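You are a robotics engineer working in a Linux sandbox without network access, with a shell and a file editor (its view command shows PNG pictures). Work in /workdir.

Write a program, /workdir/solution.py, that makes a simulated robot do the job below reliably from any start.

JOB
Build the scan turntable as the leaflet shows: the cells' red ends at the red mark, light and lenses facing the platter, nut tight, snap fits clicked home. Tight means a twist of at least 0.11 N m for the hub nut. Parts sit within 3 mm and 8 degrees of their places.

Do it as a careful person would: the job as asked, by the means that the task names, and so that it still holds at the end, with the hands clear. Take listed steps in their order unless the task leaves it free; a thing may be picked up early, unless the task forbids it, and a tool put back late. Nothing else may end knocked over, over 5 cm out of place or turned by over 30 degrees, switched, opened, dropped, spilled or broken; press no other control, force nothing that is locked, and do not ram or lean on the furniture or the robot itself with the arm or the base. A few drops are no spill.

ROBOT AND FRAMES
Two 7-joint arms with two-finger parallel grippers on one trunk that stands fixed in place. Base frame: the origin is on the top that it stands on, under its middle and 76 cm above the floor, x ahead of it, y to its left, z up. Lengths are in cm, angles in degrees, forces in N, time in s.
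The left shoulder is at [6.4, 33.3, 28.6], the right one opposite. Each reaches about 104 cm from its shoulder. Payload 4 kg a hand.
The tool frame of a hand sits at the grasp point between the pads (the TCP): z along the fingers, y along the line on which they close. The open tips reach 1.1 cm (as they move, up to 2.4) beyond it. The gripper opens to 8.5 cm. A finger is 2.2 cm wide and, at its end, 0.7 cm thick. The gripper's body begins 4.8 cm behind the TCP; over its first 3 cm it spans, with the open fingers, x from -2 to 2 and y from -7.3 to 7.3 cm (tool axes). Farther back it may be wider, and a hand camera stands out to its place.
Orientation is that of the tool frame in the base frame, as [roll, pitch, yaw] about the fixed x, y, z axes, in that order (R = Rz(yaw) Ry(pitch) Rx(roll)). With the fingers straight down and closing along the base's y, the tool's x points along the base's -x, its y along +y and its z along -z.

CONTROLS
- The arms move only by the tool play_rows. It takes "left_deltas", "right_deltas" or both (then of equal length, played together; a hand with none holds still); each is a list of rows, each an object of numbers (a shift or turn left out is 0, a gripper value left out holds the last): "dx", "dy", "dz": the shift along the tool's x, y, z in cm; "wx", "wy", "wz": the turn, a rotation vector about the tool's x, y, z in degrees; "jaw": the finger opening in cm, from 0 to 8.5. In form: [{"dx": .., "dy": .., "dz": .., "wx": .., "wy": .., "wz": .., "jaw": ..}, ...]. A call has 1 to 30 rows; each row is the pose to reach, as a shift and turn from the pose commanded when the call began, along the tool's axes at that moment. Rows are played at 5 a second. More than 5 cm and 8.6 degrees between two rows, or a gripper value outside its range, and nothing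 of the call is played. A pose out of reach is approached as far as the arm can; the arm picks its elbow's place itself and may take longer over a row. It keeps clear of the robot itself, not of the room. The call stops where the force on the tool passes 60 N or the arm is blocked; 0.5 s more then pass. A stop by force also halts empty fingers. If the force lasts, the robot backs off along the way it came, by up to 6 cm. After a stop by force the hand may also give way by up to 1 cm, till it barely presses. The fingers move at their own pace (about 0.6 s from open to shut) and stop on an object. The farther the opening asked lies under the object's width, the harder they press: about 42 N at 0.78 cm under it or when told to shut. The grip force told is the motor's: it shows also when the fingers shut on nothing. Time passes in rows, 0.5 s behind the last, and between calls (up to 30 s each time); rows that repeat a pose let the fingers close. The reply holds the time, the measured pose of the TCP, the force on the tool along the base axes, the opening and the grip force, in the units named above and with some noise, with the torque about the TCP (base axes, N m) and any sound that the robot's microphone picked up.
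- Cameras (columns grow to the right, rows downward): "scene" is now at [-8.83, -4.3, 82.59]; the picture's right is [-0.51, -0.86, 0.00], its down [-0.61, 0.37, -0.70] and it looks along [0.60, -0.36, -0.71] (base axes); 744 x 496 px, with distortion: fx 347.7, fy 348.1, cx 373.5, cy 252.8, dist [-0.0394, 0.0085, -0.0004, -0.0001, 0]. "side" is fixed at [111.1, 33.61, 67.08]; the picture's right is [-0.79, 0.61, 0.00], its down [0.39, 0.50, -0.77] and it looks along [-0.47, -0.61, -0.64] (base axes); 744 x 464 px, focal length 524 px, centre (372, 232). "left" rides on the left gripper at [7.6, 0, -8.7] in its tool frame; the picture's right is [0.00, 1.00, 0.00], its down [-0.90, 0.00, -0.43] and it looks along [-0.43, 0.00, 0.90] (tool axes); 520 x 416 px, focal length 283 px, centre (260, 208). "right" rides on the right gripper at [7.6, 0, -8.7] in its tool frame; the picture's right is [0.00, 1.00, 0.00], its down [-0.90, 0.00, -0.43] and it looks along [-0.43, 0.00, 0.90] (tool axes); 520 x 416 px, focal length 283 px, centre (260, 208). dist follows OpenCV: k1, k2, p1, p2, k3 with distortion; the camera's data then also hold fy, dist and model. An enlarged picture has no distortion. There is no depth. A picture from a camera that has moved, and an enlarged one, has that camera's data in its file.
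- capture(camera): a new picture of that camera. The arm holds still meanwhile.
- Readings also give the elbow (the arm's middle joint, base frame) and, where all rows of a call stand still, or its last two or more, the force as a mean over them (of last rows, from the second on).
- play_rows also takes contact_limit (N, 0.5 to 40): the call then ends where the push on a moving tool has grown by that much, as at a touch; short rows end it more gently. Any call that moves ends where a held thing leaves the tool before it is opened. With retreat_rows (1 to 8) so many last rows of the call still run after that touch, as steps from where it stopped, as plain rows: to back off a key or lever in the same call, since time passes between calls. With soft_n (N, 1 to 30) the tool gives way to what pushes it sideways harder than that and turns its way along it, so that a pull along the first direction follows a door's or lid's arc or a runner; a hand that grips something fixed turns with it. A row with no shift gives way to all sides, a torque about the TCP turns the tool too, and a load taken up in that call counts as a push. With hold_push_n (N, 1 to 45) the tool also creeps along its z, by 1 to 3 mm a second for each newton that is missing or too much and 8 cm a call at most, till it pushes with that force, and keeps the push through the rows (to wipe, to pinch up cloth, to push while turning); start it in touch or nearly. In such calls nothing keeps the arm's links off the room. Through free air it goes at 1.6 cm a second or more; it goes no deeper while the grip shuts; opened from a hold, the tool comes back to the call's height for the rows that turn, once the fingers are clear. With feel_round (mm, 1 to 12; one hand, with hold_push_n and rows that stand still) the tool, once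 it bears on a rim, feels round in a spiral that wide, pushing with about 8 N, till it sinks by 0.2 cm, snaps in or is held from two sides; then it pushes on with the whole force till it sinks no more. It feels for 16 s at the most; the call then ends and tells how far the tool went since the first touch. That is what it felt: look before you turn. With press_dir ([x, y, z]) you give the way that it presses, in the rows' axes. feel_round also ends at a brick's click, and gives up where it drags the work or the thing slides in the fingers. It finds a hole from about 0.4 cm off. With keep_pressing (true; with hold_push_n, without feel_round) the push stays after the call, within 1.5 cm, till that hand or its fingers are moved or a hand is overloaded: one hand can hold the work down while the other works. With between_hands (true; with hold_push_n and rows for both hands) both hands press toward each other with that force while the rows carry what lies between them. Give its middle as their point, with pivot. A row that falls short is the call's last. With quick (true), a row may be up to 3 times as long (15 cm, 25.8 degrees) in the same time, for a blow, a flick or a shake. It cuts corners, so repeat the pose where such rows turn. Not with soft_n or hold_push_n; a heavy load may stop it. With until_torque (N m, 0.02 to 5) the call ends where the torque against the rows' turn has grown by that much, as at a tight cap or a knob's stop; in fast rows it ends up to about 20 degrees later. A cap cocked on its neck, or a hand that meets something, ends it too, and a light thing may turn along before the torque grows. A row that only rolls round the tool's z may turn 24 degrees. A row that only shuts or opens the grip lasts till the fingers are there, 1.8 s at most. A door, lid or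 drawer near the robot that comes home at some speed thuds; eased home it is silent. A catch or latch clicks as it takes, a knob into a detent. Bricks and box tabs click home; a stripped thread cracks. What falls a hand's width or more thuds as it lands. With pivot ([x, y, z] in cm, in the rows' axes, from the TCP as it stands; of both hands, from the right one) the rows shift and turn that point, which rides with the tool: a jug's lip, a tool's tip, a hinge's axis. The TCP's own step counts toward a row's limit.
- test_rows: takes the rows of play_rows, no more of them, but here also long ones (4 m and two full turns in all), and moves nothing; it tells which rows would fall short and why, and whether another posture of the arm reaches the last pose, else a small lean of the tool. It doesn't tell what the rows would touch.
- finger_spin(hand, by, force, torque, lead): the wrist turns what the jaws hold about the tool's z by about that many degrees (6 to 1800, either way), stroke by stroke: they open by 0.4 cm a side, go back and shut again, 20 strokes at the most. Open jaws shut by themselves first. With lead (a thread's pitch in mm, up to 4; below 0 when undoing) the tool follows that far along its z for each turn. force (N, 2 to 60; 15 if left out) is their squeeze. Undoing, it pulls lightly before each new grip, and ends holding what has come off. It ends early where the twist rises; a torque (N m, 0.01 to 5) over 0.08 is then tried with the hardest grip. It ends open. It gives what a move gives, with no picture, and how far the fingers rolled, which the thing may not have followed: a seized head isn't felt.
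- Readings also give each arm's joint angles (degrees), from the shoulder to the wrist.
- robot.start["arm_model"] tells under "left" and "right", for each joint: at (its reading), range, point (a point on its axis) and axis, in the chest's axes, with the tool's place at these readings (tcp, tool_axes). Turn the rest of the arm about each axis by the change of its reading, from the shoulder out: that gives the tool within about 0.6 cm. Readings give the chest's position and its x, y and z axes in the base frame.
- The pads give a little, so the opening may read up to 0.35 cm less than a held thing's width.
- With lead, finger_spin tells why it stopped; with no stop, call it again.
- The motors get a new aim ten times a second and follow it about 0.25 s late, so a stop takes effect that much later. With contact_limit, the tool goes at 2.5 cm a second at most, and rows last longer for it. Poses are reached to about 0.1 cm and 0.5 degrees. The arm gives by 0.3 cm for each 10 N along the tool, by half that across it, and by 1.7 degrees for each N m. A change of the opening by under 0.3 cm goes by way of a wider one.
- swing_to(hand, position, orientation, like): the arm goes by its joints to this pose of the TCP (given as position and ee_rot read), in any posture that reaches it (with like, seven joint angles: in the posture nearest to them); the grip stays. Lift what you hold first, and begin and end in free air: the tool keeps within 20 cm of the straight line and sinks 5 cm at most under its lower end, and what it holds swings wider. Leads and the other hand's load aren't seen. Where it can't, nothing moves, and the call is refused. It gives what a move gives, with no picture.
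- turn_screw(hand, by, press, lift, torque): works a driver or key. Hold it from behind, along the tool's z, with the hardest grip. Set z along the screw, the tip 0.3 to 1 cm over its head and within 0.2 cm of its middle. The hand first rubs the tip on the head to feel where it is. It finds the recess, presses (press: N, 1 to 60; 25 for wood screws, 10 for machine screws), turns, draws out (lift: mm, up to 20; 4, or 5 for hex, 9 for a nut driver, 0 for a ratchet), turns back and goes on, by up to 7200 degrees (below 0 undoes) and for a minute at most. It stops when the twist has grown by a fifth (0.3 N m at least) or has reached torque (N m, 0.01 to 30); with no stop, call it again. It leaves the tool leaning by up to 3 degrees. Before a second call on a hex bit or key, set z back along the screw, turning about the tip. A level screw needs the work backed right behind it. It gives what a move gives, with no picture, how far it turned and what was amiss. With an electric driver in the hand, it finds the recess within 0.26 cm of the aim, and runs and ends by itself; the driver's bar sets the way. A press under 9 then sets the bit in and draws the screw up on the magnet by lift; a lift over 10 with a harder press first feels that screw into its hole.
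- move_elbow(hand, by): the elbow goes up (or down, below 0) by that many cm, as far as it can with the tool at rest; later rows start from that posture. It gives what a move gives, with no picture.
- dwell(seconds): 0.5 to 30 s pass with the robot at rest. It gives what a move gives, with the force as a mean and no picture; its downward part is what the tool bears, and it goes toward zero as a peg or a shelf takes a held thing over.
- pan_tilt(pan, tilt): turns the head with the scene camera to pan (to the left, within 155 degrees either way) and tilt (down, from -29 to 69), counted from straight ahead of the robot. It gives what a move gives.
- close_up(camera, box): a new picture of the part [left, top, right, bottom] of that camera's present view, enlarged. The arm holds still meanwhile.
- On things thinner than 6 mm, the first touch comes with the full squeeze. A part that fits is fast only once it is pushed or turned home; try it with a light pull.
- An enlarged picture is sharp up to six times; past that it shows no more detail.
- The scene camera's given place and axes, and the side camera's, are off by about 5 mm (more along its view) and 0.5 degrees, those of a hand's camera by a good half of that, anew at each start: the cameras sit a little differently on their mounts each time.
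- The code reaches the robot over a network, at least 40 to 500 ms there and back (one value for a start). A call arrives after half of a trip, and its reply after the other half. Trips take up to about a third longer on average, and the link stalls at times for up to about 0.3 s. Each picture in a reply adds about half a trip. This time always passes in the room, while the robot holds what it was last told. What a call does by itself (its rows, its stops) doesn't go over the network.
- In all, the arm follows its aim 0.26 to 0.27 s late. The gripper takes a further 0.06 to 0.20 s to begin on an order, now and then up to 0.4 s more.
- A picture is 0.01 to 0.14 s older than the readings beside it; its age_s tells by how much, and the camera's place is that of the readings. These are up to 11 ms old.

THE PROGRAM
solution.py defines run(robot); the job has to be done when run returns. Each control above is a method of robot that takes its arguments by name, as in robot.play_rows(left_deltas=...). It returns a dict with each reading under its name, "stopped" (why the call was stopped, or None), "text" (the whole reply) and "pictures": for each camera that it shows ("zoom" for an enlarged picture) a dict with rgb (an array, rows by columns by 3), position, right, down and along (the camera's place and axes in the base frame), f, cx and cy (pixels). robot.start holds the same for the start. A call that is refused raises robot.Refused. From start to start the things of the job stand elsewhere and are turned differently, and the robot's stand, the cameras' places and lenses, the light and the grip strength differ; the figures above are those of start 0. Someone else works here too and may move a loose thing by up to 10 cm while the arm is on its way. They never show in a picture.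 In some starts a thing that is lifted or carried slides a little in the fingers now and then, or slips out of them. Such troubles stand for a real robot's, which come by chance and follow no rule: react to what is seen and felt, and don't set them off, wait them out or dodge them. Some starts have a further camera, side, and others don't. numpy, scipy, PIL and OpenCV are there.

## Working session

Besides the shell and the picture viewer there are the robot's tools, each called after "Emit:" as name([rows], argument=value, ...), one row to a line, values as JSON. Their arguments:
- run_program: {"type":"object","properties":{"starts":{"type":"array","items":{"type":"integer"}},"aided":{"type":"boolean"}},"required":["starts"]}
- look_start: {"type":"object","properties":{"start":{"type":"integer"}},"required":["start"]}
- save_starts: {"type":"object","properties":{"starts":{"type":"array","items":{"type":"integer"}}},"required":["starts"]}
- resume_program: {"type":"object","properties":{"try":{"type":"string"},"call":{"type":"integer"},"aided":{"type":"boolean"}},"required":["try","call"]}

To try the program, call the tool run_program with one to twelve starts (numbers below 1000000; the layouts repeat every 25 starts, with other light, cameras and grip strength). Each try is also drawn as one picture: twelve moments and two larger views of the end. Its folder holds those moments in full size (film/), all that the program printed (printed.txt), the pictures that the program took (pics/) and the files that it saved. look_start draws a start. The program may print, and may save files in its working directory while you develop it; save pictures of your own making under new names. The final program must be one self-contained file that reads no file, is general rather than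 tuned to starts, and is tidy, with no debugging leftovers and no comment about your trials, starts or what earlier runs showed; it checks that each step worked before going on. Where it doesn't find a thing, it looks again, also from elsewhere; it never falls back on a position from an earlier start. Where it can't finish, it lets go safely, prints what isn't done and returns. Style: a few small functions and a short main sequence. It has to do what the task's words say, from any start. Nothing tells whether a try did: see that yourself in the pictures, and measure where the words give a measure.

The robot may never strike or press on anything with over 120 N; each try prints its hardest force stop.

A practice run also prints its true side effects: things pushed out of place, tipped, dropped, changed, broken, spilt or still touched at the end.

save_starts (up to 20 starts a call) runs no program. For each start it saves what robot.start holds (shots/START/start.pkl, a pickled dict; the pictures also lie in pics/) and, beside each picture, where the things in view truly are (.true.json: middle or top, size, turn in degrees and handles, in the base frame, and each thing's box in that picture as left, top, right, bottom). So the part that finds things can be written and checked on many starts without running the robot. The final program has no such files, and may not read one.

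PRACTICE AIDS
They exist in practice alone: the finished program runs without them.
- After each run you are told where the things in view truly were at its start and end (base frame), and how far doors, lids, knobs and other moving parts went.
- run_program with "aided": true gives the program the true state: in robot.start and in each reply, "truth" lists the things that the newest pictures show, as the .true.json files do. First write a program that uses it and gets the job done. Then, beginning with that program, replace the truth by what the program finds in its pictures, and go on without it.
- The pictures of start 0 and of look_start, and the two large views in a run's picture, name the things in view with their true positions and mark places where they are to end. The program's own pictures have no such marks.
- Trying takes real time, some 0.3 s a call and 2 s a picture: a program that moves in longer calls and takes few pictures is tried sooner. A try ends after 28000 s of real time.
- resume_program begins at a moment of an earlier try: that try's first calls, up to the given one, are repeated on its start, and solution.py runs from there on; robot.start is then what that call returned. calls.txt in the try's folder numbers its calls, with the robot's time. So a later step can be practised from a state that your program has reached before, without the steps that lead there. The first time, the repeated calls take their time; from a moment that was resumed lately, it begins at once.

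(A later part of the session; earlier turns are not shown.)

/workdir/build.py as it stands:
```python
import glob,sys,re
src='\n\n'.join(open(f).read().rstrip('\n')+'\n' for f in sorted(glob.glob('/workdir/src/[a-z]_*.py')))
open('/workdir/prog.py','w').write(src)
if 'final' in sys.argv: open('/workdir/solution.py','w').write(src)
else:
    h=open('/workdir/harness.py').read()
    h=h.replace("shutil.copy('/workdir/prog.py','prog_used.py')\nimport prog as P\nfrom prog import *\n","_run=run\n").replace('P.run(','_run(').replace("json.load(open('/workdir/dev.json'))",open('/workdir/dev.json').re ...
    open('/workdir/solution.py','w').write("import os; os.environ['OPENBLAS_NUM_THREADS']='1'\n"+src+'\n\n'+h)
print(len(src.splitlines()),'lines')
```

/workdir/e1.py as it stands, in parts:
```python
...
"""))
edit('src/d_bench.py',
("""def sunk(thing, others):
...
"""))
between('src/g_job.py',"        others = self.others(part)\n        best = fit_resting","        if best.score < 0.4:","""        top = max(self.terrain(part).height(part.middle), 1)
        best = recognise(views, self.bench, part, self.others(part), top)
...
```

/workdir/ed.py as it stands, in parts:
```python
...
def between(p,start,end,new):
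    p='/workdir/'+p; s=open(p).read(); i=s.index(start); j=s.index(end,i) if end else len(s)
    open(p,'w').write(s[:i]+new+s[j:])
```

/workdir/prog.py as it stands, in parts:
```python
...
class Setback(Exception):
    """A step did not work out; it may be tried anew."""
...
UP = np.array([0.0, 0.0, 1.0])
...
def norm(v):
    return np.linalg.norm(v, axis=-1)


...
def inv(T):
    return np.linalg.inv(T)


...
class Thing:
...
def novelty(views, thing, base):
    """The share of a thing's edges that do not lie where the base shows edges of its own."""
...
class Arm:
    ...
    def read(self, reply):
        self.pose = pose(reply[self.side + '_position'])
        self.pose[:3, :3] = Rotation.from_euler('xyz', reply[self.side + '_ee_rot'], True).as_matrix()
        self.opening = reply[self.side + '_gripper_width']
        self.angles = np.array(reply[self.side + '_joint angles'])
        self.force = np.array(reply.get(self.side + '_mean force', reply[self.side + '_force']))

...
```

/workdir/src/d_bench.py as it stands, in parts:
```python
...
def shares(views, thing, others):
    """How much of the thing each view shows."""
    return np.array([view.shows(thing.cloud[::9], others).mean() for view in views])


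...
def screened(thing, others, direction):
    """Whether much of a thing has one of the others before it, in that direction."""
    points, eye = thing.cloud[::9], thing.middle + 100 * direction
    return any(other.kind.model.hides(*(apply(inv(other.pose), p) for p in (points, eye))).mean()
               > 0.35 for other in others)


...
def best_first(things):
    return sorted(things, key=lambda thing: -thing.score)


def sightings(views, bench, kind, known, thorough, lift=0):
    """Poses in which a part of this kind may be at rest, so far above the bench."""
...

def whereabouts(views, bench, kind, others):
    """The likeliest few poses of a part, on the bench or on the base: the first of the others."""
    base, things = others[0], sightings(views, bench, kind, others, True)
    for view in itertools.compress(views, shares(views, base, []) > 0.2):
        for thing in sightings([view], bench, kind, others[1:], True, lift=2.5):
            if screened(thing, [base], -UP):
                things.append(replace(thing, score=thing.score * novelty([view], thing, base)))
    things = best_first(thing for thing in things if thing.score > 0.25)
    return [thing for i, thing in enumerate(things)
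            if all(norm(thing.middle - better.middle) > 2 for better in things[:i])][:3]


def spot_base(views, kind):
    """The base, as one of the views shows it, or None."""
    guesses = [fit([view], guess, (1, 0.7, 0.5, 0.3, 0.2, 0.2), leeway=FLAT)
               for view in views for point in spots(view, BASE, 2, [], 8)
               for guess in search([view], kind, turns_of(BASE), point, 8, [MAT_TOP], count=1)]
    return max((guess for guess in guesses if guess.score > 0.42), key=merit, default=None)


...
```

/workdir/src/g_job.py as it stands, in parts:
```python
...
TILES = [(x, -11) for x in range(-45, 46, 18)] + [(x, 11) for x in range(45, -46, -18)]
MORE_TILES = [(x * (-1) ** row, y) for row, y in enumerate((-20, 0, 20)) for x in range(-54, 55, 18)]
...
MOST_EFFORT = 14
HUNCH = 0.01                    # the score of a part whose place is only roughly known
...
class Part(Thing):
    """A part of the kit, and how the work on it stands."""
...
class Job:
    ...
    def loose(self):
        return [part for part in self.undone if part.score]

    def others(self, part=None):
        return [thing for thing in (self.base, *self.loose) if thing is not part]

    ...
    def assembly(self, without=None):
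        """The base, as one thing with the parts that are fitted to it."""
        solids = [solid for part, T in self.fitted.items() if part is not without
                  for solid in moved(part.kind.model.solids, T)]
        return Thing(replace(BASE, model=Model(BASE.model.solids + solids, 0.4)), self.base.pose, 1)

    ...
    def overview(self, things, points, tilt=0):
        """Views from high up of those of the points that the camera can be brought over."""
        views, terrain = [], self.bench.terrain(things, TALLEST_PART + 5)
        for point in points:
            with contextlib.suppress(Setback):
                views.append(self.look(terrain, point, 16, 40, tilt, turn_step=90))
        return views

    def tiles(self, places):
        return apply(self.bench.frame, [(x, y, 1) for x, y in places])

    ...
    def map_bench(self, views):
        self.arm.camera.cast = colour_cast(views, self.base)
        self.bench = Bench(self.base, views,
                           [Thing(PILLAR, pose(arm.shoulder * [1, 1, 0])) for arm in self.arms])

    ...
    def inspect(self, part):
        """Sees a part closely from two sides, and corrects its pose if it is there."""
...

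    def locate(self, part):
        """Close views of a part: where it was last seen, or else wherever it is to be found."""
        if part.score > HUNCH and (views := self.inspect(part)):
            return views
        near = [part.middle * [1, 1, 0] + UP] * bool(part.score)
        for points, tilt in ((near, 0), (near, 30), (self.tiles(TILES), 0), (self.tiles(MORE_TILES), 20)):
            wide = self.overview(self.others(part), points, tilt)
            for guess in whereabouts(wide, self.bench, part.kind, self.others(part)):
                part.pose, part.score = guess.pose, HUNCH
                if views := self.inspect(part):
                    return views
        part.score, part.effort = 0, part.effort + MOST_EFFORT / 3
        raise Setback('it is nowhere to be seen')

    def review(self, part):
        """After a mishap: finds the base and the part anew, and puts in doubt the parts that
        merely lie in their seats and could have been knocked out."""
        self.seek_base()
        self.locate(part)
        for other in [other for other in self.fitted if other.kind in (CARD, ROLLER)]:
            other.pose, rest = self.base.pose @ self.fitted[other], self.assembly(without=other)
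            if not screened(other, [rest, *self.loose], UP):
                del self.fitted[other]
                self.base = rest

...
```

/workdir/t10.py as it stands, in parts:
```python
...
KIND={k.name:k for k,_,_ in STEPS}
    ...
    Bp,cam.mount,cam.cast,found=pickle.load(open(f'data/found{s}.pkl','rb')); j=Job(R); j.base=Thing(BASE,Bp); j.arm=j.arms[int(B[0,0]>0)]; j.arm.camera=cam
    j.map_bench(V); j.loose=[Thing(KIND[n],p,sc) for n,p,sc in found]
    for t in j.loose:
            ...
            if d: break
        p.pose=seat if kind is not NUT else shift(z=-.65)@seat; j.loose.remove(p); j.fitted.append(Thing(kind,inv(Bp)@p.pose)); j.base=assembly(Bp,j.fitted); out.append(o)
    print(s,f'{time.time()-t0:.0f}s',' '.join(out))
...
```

```bash
cd /workdir; python - <<'E'
from ed import *
between('src/d_bench.py','def whereabouts(','def spot_base(','''def foremost(things, count):
    """So many of the best things, each in a place of its own."""
    things = best_first(thing for thing in things if thing.score > 0.25)
    return [thing for i, thing in enumerate(things)
            if all(norm(thing.middle - better.middle) > 2 for better in things[:i])][:count]


def whereabouts(views, bench, kind, others):
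    """The likeliest few poses of a part, on the bench or on the base: the first of the others."""
    base = others[0]
    on_base = [replace(thing, score=thing.score * novelty([view], thing, base))
               for view in itertools.compress(views, shares(views, base, []) > 0.2)
               for thing in sightings([view], bench, kind, others[1:], True, lift=2.5)
               if screened(thing, [base], -UP)]
    return best_first(foremost(sightings(views, bench, kind, others, True), 3) + foremost(on_base, 2))


''')
between('src/g_job.py','    def locate(self, part):','    def review(','''    def single_out(self, part, guesses):
        """Inspects the places where a part may be; returns the views of the most convincing one."""
        best, best_views = Thing(part.kind, part.pose), None
        for guess in guesses:
            if best.score < 0.55:
                part.pose, part.score = guess.pose, HUNCH
                if (views := self.inspect(part)) and part.score > best.score:
                    best, best_views = Thing(part.kind, part.pose, part.score), views
        part.pose, part.score = best.pose, best.score
        return best_views

    def locate(self, part):
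        """Close views of a part: where it was last seen, or else wherever it is to be found."""
        if part.score > HUNCH and (views := self.inspect(part)):
            return views
        near = [part.middle * [1, 1, 0] + UP] * bool(part.score)
        for points, tilt in ((near, 0), (near, 30), (self.tiles(TILES), 0), (self.tiles(MORE_TILES), 20)):
            wide = self.overview(self.others(part), points, tilt)
            guesses = whereabouts(wide, self.bench, part.kind, self.others(part))
            if views := self.single_out(part, guesses):
                return views
        part.effort += MOST_EFFORT / 3
        raise Setback('it is nowhere to be seen')

''')
s=open('t10.py').read()
s=s.replace("j.map_bench(V); j.loose=[Thing(KIND[n],p,sc) for n,p,sc in found]","j.map_bench(V); j.parts=[Part(KIND[n],p,sc) for n,p,sc in found]")
s=s.replace("j.loose.remove(p); j.fitted.append(Thing(kind,inv(Bp)@p.pose)); j.base=assembly(Bp,j.fitted);","j.fitted[p]=inv(Bp)@p.pose; j.base=j.assembly();")
open('t10.py','w').write(s)
E
python build.py; (python t10.py 2 3 4 5 6 8 10 > o1.txt 2>&1 & python t10.py 13 14 16 17 21 22 23 > o2.txt 2>&1; wait); cat o1.txt o2.txt | sed 's/(0,0)//g' | cut -c1-330
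```

```text
1872 lines
2 4s card cell cell cove knob(14,10) moto whee bush(25,10,c10) roll roll roll plat nut(1,10) stag(10,10) mast ligh(26,20,c22) head(30,30,c10)
3 3s card(1,0) cell cell(4,0) cove(20,20,c10) knob moto whee(11,10,c10) bush(23,10,c10) roll roll roll plat nut stag(12,0) mast ligh*(28,30,c10)(0,0,c12) head(20,20)
4 3s card cell cell cove(10,10) knob moto(17,0) whee bush roll roll roll plat nut stag(10,10,c12) mast(10,10) ligh*(30,30,c10)(0,0,c12) head(28,20)
5 4s card(1,0) cell cell cove(15,20,c12) knob(34,0) moto whee bush roll roll roll plat nut stag(10,10) mast*(40,40) ligh*(34,40,c10)(0,0,c12) head(18,20)
6 3s card(20,20,c10) cell cell(8,0,c10) cove knob moto(30,30,c22) whee(19,10) bush roll roll roll plat nut(21,0) stag(20,20) mast(20,20) ligh(0,0,c12) head
8 3s card(29,30,c22) cell cell cove knob(2,0) moto(10,10,c10) whee(23,30,c24) bush(28,10,c10) roll roll roll plat nut(13,0) stag mast*(39,50) ligh(14,0,c12) head(2,0)
10 5s card cell cell(4,0) cove(20,20,c10) knob(56,30,c42) moto whee bush(0,0,c42) roll roll roll plat nut(3,10) stag(10,10,c12) mast(20,20,c12) ligh*(40,40,c10)(0,0,c12) head(28,0)
13 5s card cell cell(3,0) cove(31,30,c10) knob moto(16,10,c10) whee bush roll roll roll plat nut stag*(50,50) mast ligh*(30,30,c10)(0,0,c12) head*(50,50)
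14 3s card(1,0) cell cell cove(19,20,c10) knob moto whee bush roll roll roll plat(1,0) nut stag*(49,60) mast*(50,50) ligh(20,20,c22) head
16 3s card*(20,20,c10) cell cell cove knob moto(10,10,c10) whee bush roll roll roll plat(10,10) nut stag(7,0) mast ligh(7,0,c12) head(9,0)
17 6s card cell cell cove(20,20,c10) knob(1,0) moto whee(3,0) bush(2,0) roll roll roll plat nut(16,0) stag(20,20) mast*(51,50,c22)*(30,60,c22) ligh*(30,30,c10)(0,0,c42) head*(40,40,c10)
21 3s card*(22,40,c12) cell cell cove knob(1,0) moto whee(24,10) bush(16,0,c22) roll roll roll plat nut stag mast ligh(0,0,c12) head
22 3s card*(9,10,c12) cell cell cove(5,0) knob(1,0) moto(6,0) whee(13,10,c10) bush(6,0) roll roll roll(14,0) plat nut stag mast(20,20,c10) ligh(0,0,c12) head(5,0)
23 5s card(1,0) cell cell cove(30,30,c22) knob(1,0) moto(5,0) whee(35,0) bush(21,20,c10) roll roll roll plat nut(17,0) stag mast(20,20,c12) ligh*(30,30,c56)(0,0,c12) head(17,20,c12)
```

```bash
cd /workdir; ls; cat dev.json; wc -l src/*.py solution.py; ls runs | tail -20; df -h /workdir | tail -1; free -m
```

```text
C2.pkl
__pycache__
arm0.py
basefit.pkl
basefit2.pkl
build.py
collect.py
data
dev.json
df.py
dimfit.py
dv.py
e1.py
e2.py
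e3.py
ed.py
geo.py
h1.py
h2.py
h3.py
h4.py
harness.py
lg.sh
lib.py
m1.py
m2.py
m3.py
m4.py
m5.py
mos.py
o1.txt
o2.txt
phys1.py
phys2.py
phys3.py
phys4.py
pics
prog.py
prog_027.py
rc.py
rp.py
runs
shots
solution.py
src
src_028
start0
t1.py
t10.py
t11.py
t2.py
t3.py
t4.py
t5.py
t6.py
t7.py
t8.py
t9.py
tab.py
tab2.py
tmp.png
{}
   230 src/a_geometry.py
   194 src/b_kit.py
   376 src/c_vision.py
   261 src/d_bench.py
   197 src/e_arm.py
   190 src/f_plan.py
   412 src/g_job.py
  1978 solution.py
  3838 total
026_start15
026_start2
026_start22
026_start8
027_start0
027_start11
027_start12
027_start19
027_start20
027_start24
027_start7
027_start9
028_start26
028_start29
028_start32
028_start34
028_start36
028_start37
028_start44
028_start49
/dev/vda        252G  2.1G   80G   3% /
               total        used        free      shared  buff/cache   available
Mem:            3984         243        3834          13          61        3741
Swap:              0           0           0
```

```bash
cd /workdir; cat src/a_geometry.py src/b_kit.py
```

```text
"""Builds the scan turntable from its loose parts, in the leaflet's order.

The hand camera finds the base and the parts by matching edge models of them. Each part is
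looked at closely, gripped, seen again in the fingers, felt into its seat and checked there.
Lengths are in cm, angles in degrees, forces in N; a pose is a 4 x 4 matrix.
"""
import contextlib
import functools
import itertools
import re
from dataclasses import dataclass, replace

import cv2
import numpy as np
from numpy.lib.stride_tricks import sliding_window_view
from scipy import ndimage
from scipy.spatial.transform import Rotation


class Setback(Exception):
    """A step did not work out; it may be tried anew."""


# ---------------------------------------------------------------- poses

UP = np.array([0.0, 0.0, 1.0])
DOWN = np.diag([-1.0, 1.0, -1.0, 1.0])


def norm(v):
    return np.linalg.norm(v, axis=-1)


def unit(v):
    return np.asarray(v, float) / np.maximum(norm(v), 1e-12)[..., None]


def angle(a, b):
    return np.degrees(np.arccos(np.clip((unit(a) * unit(b)).sum(-1), -1, 1)))


def pose(place=(0, 0, 0), turn=(0, 0, 0)):
    T = np.eye(4)
    T[:3, :3] = cv2.Rodrigues(np.radians(np.array(turn, float)))[0]
    T[:3, 3] = place
    return T


def shift(x=0, y=0, z=0):
    return pose((x, y, z))


def spin(degrees):
    return pose(turn=(0, 0, degrees))


def pitch(degrees):
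    return pose(turn=(0, degrees, 0))


def placed(T, place):
    """The pose T, turned as it is, at another place."""
    return pose(np.asarray(place) - T[:3, 3]) @ T


def inv(T):
    return np.linalg.inv(T)


def apply(T, points):
    return np.asarray(points, float) @ T[:3, :3].T + T[:3, 3]


def rotvec(T):
    return Rotation.from_matrix(T[:3, :3]).as_rotvec(degrees=True)


def tilts(tools):
    return angle(tools[..., :3, 2], -UP)


def swing(a, b):
    """The rotation vector that takes direction a to direction b the shortest way."""
    return unit(np.cross(a, b)) * angle(a, b)


def between(A, B, share):
    step = inv(A) @ B
    return A @ pose(step[:3, 3] * share, rotvec(step) * share)


def straight(A, B, step):
    """Poses along the line from A to B, a row apart."""
    way = inv(A) @ B
    count = int(np.ceil(max(norm(way[:3, 3]) / step, norm(rotvec(way)) / 8, 1e-6)))
    return [between(A, B, (i + 1) / count) for i in range(count)]


# ---------------------------------------------------------------- shapes

class Solid:
    """A convex body between two outlines of equally many corners."""

    def __init__(self, lower, upper, colour, smooth=False):
        self.lower, self.upper = np.array(lower, float), np.array(upper, float)
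        self.colour, self.smooth = colour, smooth

    def moved(self, T):
        return Solid(apply(T, self.lower), apply(T, self.upper), self.colour, self.smooth)

    def planes(self):
        """Outward normals and offsets of the sides, the bottom and the top."""
        low, up = self.lower, self.upper
        axis = unit(np.cross(low[1] - low[0], low[2] - low[1]))
        normals = np.vstack([unit(np.cross(np.roll(low, -1, 0) - low, up - low)), -axis, axis])
        return normals, (normals * np.vstack([low, low[0], up[0]])).sum(1)

    def edges(self):
        """Both ends of each edge, the normals beside it, and whether it shows as outline only."""
        low, up, count = self.lower, self.upper, len(self.lower)
        normals = self.planes()[0]
        side, (bottom, top) = normals[:count], normals[count:, None].repeat(count, 1)
        sharp = np.zeros(count, bool)
        if norm(up[0] - low[0]) < 2 * PAINT:
            return [(up, np.roll(up, -1, 0), top, top, sharp)]
        return [(up, np.roll(up, -1, 0), top, side, sharp),
                (low, np.roll(low, -1, 0), bottom, side, sharp),
                (low, up, np.roll(side, 1, 0), side, sharp | self.smooth)]

    def surface(self, gap):
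        """Points spread evenly over the faces."""
        low, up = self.lower, self.upper
        low2, up2 = np.roll(low, -1, 0), np.roll(up, -1, 0)
        a, b, c = (np.vstack(x) for x in zip((low, low2, up), (up2, up, low2),
                                             (0 * low + low.mean(0), low, low2),
                                             (0 * up + up.mean(0), up, up2)))
        area = np.cumsum(norm(np.cross(b - a, c - a)) / 2) / gap ** 2
        k = np.arange(0.5, max(area[-1], 1))
        face = np.minimum(np.searchsorted(area, k), len(a) - 1)
        u, v = np.sqrt(k * 0.7548777 % 1)[:, None], (k * 0.5698403 % 1)[:, None]
        return a[face] + u * ((b - a)[face] + v * (c - b)[face])


PAINT = 0.01


def span(extent):
    return (-extent / 2, extent / 2) if np.isscalar(extent) else extent


def rectangle(x, y, z):
    (x0, x1), (y0, y1) = span(x), span(y)
    return [(x0, y0, z), (x1, y0, z), (x1, y1, z), (x0, y1, z)]


def box(x, y, z, colour):
    return Solid(rectangle(x, y, z[0]), rectangle(x, y, z[1]), colour)


def cylinder(diameter, z, colour, top=None, at=(0, 0), corners=24):
    a = np.arange(corners) * 2 * np.pi / corners
    low, up = (np.c_[at[0] + d / 2 * np.cos(a), at[1] + d / 2 * np.sin(a), np.full(corners, h)]
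               for d, h in zip((diameter, top or diameter), z))
    return Solid(low, up, colour, smooth=True)


def painted(z):
    """The height span of a mark, or a hole's mouth, on a face at height z."""
    return z, z + PAINT


def walls(x, y, z, thick, colour):
    (x0, x1), (y0, y1) = span(x), span(y)
    return [box((x0, x0 + thick), y, z, colour), box((x1 - thick, x1), y, z, colour),
            box(x, (y0, y0 + thick), z, colour), box(x, (y1 - thick, y1), z, colour)]


def moved(solids, T):
    return [solid.moved(T) for solid in solids]


class Model:
    """A thing made of solids, as points along its edges and on its faces."""

    def __init__(self, solids, gap=0.2):
        self.solids = solids
        edges = [edge for solid in solids for edge in solid.edges()]
        a, b, left, right, smooth = (np.concatenate(x) for x in zip(*edges))
        count = np.maximum(1, np.round(norm(b - a) / gap)).astype(int)
        edge = np.repeat(np.arange(len(a)), count)
        share = np.concatenate([(np.arange(n) + 0.5) / n for n in count])
        self.points, self.along = a[edge] + (b - a)[edge] * share[:, None], unit(b - a)[edge]
        self.length = (norm(b - a) / count)[edge]
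        self.left, self.right, self.smooth = left[edge], right[edge], smooth[edge]
        faces = [solid.surface(1.5 * gap) for solid in solids]
        self.surface = np.vstack(faces)
        self.palette, colours = np.unique([solid.colour for solid in solids], return_inverse=True)
        self.colours = np.repeat(colours, [len(face) for face in faces])
        self.corners = np.vstack([ring for solid in solids for ring in (solid.lower, solid.upper)])
        self.first_corner = np.cumsum([0] + [2 * len(solid.lower) for solid in solids[:-1]])
        self.cloud = np.vstack([self.points, self.surface])
        normals, offsets = zip(*(solid.planes() for solid in solids))
        self.normals, self.offsets = np.vstack(normals), np.concatenate(offsets)
        self.first = np.cumsum([0] + [len(o) for o in offsets[:-1]])
        self.middle = (self.cloud.min(0) + self.cloud.max(0)) / 2
        self.radius = norm(self.cloud - self.middle).max()

    def holds(self, points, margin=0):
        """Which points lie in a solid."""
        outside = np.maximum.reduceat(points @ self.normals.T - self.offsets, self.first, 1)
        return (outside < margin).any(1)

    def hides(self, points, eye):
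        """Which points lie in or behind a solid, seen from the eye."""
        start = self.normals @ eye - self.offsets + 0.004
        slope = (points - eye) @ self.normals.T
        cross = -start / np.where(abs(slope) < 1e-9, 1e-9, slope)
        enter = np.maximum.reduceat(np.where(slope < 0, cross, -np.inf), self.first, 1)
        leave = np.minimum.reduceat(np.where(slope >= 0, cross, np.inf), self.first, 1)
        return ((enter < leave) & (enter < 1) & (leave > 0)).any(1)

    def edges_seen(self, eye, most):
        left, right = (((eye - self.points) * n).sum(1) > 0 for n in (self.left, self.right))
        i = np.flatnonzero(np.where(self.smooth, left ^ right, left | right))
        i = i[::1 + len(i) // (2 * most)]
        return i[~self.hides(self.points[i], eye)]

    def surface_seen(self, eye, most):
        i = np.arange(0, len(self.surface), 1 + len(self.surface) // (2 * most))
        return i[~self.hides(self.surface[i], eye)]
# ---------------------------------------------------------------- the kit

MAT_TOP = 0.9
ROUND = 48
LYING, TUMBLED = (pitch(90),), (pitch(90), pitch(-90), pose(turn=(90, 0, 0)),
                                pose(turn=(-90, 0, 0)))


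@dataclass
class Hold:
    """Where the pads may take a part: how wide it is there, the point that they must cover,
    how far beyond it they reach at least and at best, and the axis along which they close."""
    width: float
    point: tuple
    depth: tuple
    axis: str = 'y'


@dataclass(eq=False)
class Kind:
    """A kind of part. Its frame lies under its middle, with z along its axis."""
    name: str
    model: Model
    colour: str
    folds: int                  # in so many turns about z it is the same
    holds: tuple = ()
    entry: float = 0            # so far over its seat it meets the build
    snap: float = 0             # the push that clicks it home
    short: float = 0            # it is let go so far over its seat, and pressed from above
    top: tuple = None           # where, from its seat, shut fingers may press on it
    rests: tuple = (np.eye(4),)  # the ways it is likely to lie, the right one first


@dataclass(eq=False)
class Thing:
    kind: Kind
    pose: np.ndarray
    score: float = 0            # how well it was seen; 0 while its place is not known

    @property
    def middle(self):
        return apply(self.pose, self.kind.model.middle)

    @property
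    def cloud(self):
        return apply(self.pose, self.kind.model.cloud)


def fork(gap, width, floor, height):
    return [box(0.6, (-width / 2, -gap / 2), (0, height), 'black'),
            box(0.6, (gap / 2, width / 2), (0, height), 'black'),
            box(0.6, width, (0, floor), 'black')]


def base_solids():
    solids = [box((-18, 12), 13.9, (-1.2, 0), 'pale'),
              cylinder(2, (0, 1.33), 'metal'), cylinder(1, (1.33, 4.6), 'metal'),
              cylinder(0.58, (4.6, 5.9), 'metal', corners=12),
              *walls((-17.47, -11.04), 13.02, (0, 2.2), 0.3, 'grey'),
              *walls((-9.66, -5.83), 5.13, (0, 0.5), 0.3, 'black'),
              *walls((8.07, 10.97), 2.9, (0, 2.35), 0.42, 'black')]
    for turn, radius in itertools.product((0, 120, 240), (3.83, 5.8)):
        solids += moved(fork(0.7, 1.27, 0.93, 1.8), spin(turn) @ shift(radius))
    for x in (-16.06, -12.45):
        solids += [cylinder(1, (0, 0.38), 'black', at=(x, -3.61), corners=12),
                   cylinder(0.39, (0.38, 1.3), 'metal', at=(x, -3.61), corners=8)]
        for y in (0.8, 4.01):
            solids += moved(fork(1.5, 2.08, 0.25, 1.1), shift(x, y))
    return solids


def mouth(diameter):
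    """The mouth of a bore in a part's foot."""
    return cylinder(diameter, painted(0), 'hole').moved(pitch(180))


def turned(colour, *profile):
    """A round body through these diameters and heights, bored for a shaft."""
    return [mouth(0.66), *(cylinder(lower, (bottom, top), colour, top=upper)
                           for (lower, bottom), (upper, top) in itertools.pairwise(profile)
                           if top > bottom)]


def shaft(bottom, top):
    return [cylinder(0.62, (bottom, top - 0.2), 'metal', corners=12),
            cylinder(0.62, (top - 0.2, top), 'metal', top=0.33, corners=12)]


def stud(x, z):
    return [box((x - 0.49, x + 0.49), 0.98, (z, z + 0.65), 'metal'),
            Solid(rectangle((x - 0.49, x + 0.49), 0.98, z + 0.65),
                  rectangle((x - 0.35, x + 0.35), 0.7, z + 0.92), 'metal')]


def arrow(z):
    return [(-2.07, 0, z), (-0.58, -1.08, z), (-0.58, 1.08, z)]


PILLAR = Kind('arm', Model([cylinder(11, (0, 36), 'pale', corners=12)], 5), 'pale', ROUND)
BASE = Kind('base', Model(base_solids(), 0.4), 'pale', 1)
CARD = Kind(
    'control card',
    Model([box(5, 4, (0, 0.16), 'green'), box(1.52, 1.52, (0.16, 1.44), 'metal'),
           cylinder(0.9, (1.44, 2.18), 'metal'), *shaft(2.18, 3.28),
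           *(cylinder(0.56, painted(0.16), 'hole', at=(x, 0)) for x in (-1.8, 1.8))]),
    'green', 2, [Hold(1.6, (0, 0, 1), (0, 0.55), axis) for axis in 'xy'], entry=0.9)
CELL = Kind(
    'cell',
    Model([cylinder(1.38, (-2.45, 1.37), 'green'), cylinder(1.38, (1.37, 2.38), 'red'),
           cylinder(0.5, (2.38, 2.5), 'hole')]),
    'green', ROUND, [*(Hold(1.38, (0, 0, z), (0.22, 0.45)) for z in (0, -1.4, 1.4)),
                     Hold(4.95, (0, 0, 0), (0.22, 0.45), 'z')],
    entry=0.9, snap=12, top=(0, 0, 0.69), rests=LYING)
COVER = Kind(
    'cover',
    Model([box(5.7, 12.3, (0, 0.62), 'blue'), box(6.35, 12.95, (0.62, 0.87), 'blue'),
           box(1.15, (0.05, 4.35), (0.87, 2.45), 'blue'),
           cylinder(1.26, painted(0.87), 'hole', at=(0, -3.6))], 0.3),
    'blue', 1, [Hold(1.24, (0, 1, 1.7), (0, 0.65), 'x')], entry=2.0, snap=10, top=(0, 1.2, 2.45))
KNOB = Kind(
    'knob', Model(turned('yellow', (2.2, 0), (2.2, 1.28), (2.16, 1.66), (1.88, 1.82)), 0.15),
    'yellow', ROUND, [Hold(2.2, (0, 0, 0.95), (0, 0.6))], entry=1.0, snap=5, short=0.4, top=(0, 0, 1.8),
    rests=(np.eye(4), *LYING))
MOTOR = Kind(
    'motor',
    Model([box(3.1, 4.22, (0, 1.8), 'grey'), cylinder(1.15, (1.8, 1.93), 'metal'),
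           *shaft(1.93, 3)]),
    'grey', 2, [Hold(4.4, (0, 0, 1.25), (0, 0.5)),
                *(Hold(3.2, (0, y, 1.25), (0, 0.5), 'x') for y in (0, -1, 1))],
    entry=0.6, snap=8, top=(0, 0, 3))
WHEEL = Kind(
    'drive wheel', Model(turned('red', (2.4, 0), (2.4, 1.34), (1.77, 1.71)), 0.15),
    'red', ROUND, [Hold(2.4, (0, 0, 0.85), (0, 0.6))], entry=1.1, snap=5, short=0.4, top=(0, 0, 1.71),
    rests=(np.eye(4), *LYING))
BUSH = Kind(
    'bush',
    Model([cylinder(2.6, (0, 1), 'yellow'), cylinder(1.12, painted(1), 'hole'), mouth(1.12)], 0.15),
    'yellow', ROUND, [Hold(2.6, (0, 0, 0.6), (0, 0.4))], entry=4.6)
ROLLER = Kind(
    'roller',
    Model([cylinder(2.17, (-0.6, 0.6), 'pale'), cylinder(0.6, (-1.35, 1.35), 'metal')], 0.15),
    'pale', ROUND, [Hold(2.17, (0, 0, 0), (0.25, 0.5)), Hold(2.7, (0, 0, 0), (0.3, 0.7), 'z')],
    entry=1.7, rests=LYING)
PLATTER = Kind(
    'platter',
    Model([cylinder(12.95, (0, 0.62), 'black', corners=48), cylinder(5, (0.62, 1.43), 'black'),
           cylinder(3.9, (1.43, 2.22), 'black'), cylinder(1.13, painted(2.22), 'hole')], 0.3),
    'black', ROUND, [Hold(5, (0, 0, 1.05), (0, 0.3)), Hold(3.9, (0, 0, 1.85), (0, 0.3))],
    entry=3.6)
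NUT = Kind(
    'nut',
    Model(turned('grey', (1.33, 0), (1.33, 0.42), (2.36, 0.42), (2.36, 1.4), (2.35, 1.76),
                 (2.07, 1.94)), 0.15),
    'grey', ROUND, [Hold(2.36, (0, 0, 1.1), (0, 0.55))], entry=0.7, rests=(np.eye(4), *LYING))
STAGE = Kind(
    'stage', Model([cylinder(5, (0, 3.35), 'grey', corners=36), mouth(4.1)]),
    'grey', ROUND, [Hold(5, (0, 0, 2.4), (0, 1.1))], entry=2.8, snap=8, top=(0, 0, 3.35))
MAST = Kind(
    'mast',
    Model([box(1.98, 1.98, (0, 12.5), 'metal'), box((-3.55, -0.99), 1.41, (7.58, 8.23), 'metal'),
           *stud(0, 12.5), *stud(-2.4, 8.23)], 0.25),
    'metal', 1, [Hold(1.98, (0, 0, z), (0, 1), axis)
                 for z, axis in ((11, 'y'), (11, 'x'), (8.5, 'y'), (6, 'y'), (5.5, 'x'))],
    entry=2.4, snap=10, top=(0, 0, 13.42), rests=(np.eye(4), *TUMBLED))
LIGHT = Kind(
    'light',
    Model([box(1.78, 4.8, (0, 2), 'black'), box((-0.85, -0.3), 4.25, painted(2), 'pale'),
           box((-0.98, -0.89), 4.25, (0.22, 1.78), 'grey')], 0.15),
    'black', 1, [Hold(4.8, (0, 0, 1.2), (0, 0.8)),
                 *(Hold(1.87, (-0.05, y, 1.2), (0, 0.8), 'x') for y in (0, -1.4, 1.4))],
    entry=1.0, snap=8, top=(0, 0, 2))
HEAD = Kind(
    'camera head',
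    Model([box(2.4, 5.38, (0, 1.02), 'blue'), Solid(arrow(3.48), arrow(3.48 + PAINT), 'pale'),
           Solid(rectangle(2.4, 5.38, 1.02), rectangle((-2.61, 1.18), 5.38, 3.48), 'blue')]),
    'blue', 1, [Hold(5.38, (-0.2, 0, 2.4), (0, 1.2)),
                *(Hold(3.8, (-0.71, y, 3), (0, 0.7), 'x') for y in (0, -1.4, 1.4))],
    entry=1.0, snap=8, top=(0, 0, 3.48))

# The leaflet's steps: each part, what it goes on, and its seat in the frame of that.
STEPS = [(CARD, BASE, shift(-14.25, -3.61, 0.4)),
         *((CELL, BASE, shift(-14.24, y, 1.05) @ pitch(90)) for y in (0.8, 4.01)),
         (COVER, BASE, shift(-14.24, 0, 1.6)),
         (KNOB, CARD, shift(z=2.2)),
         (MOTOR, BASE, shift(-7.75)),
         (WHEEL, MOTOR, shift(z=1.93)),
         (BUSH, BASE, shift(z=1.33)),
         *((ROLLER, BASE, spin(turn) @ shift(4.81, 0, 1.2) @ pitch(90)) for turn in (0, 120, 240)),
         (PLATTER, BASE, shift(z=2.33)),
         (NUT, BASE, shift(z=5.2)),
         (STAGE, BASE, shift(z=3.78)),
         (MAST, BASE, shift(9.48)),
         (LIGHT, MAST, shift(-2.52, 0, 8.23)),
         (HEAD, MAST, shift(z=12.5))]
```

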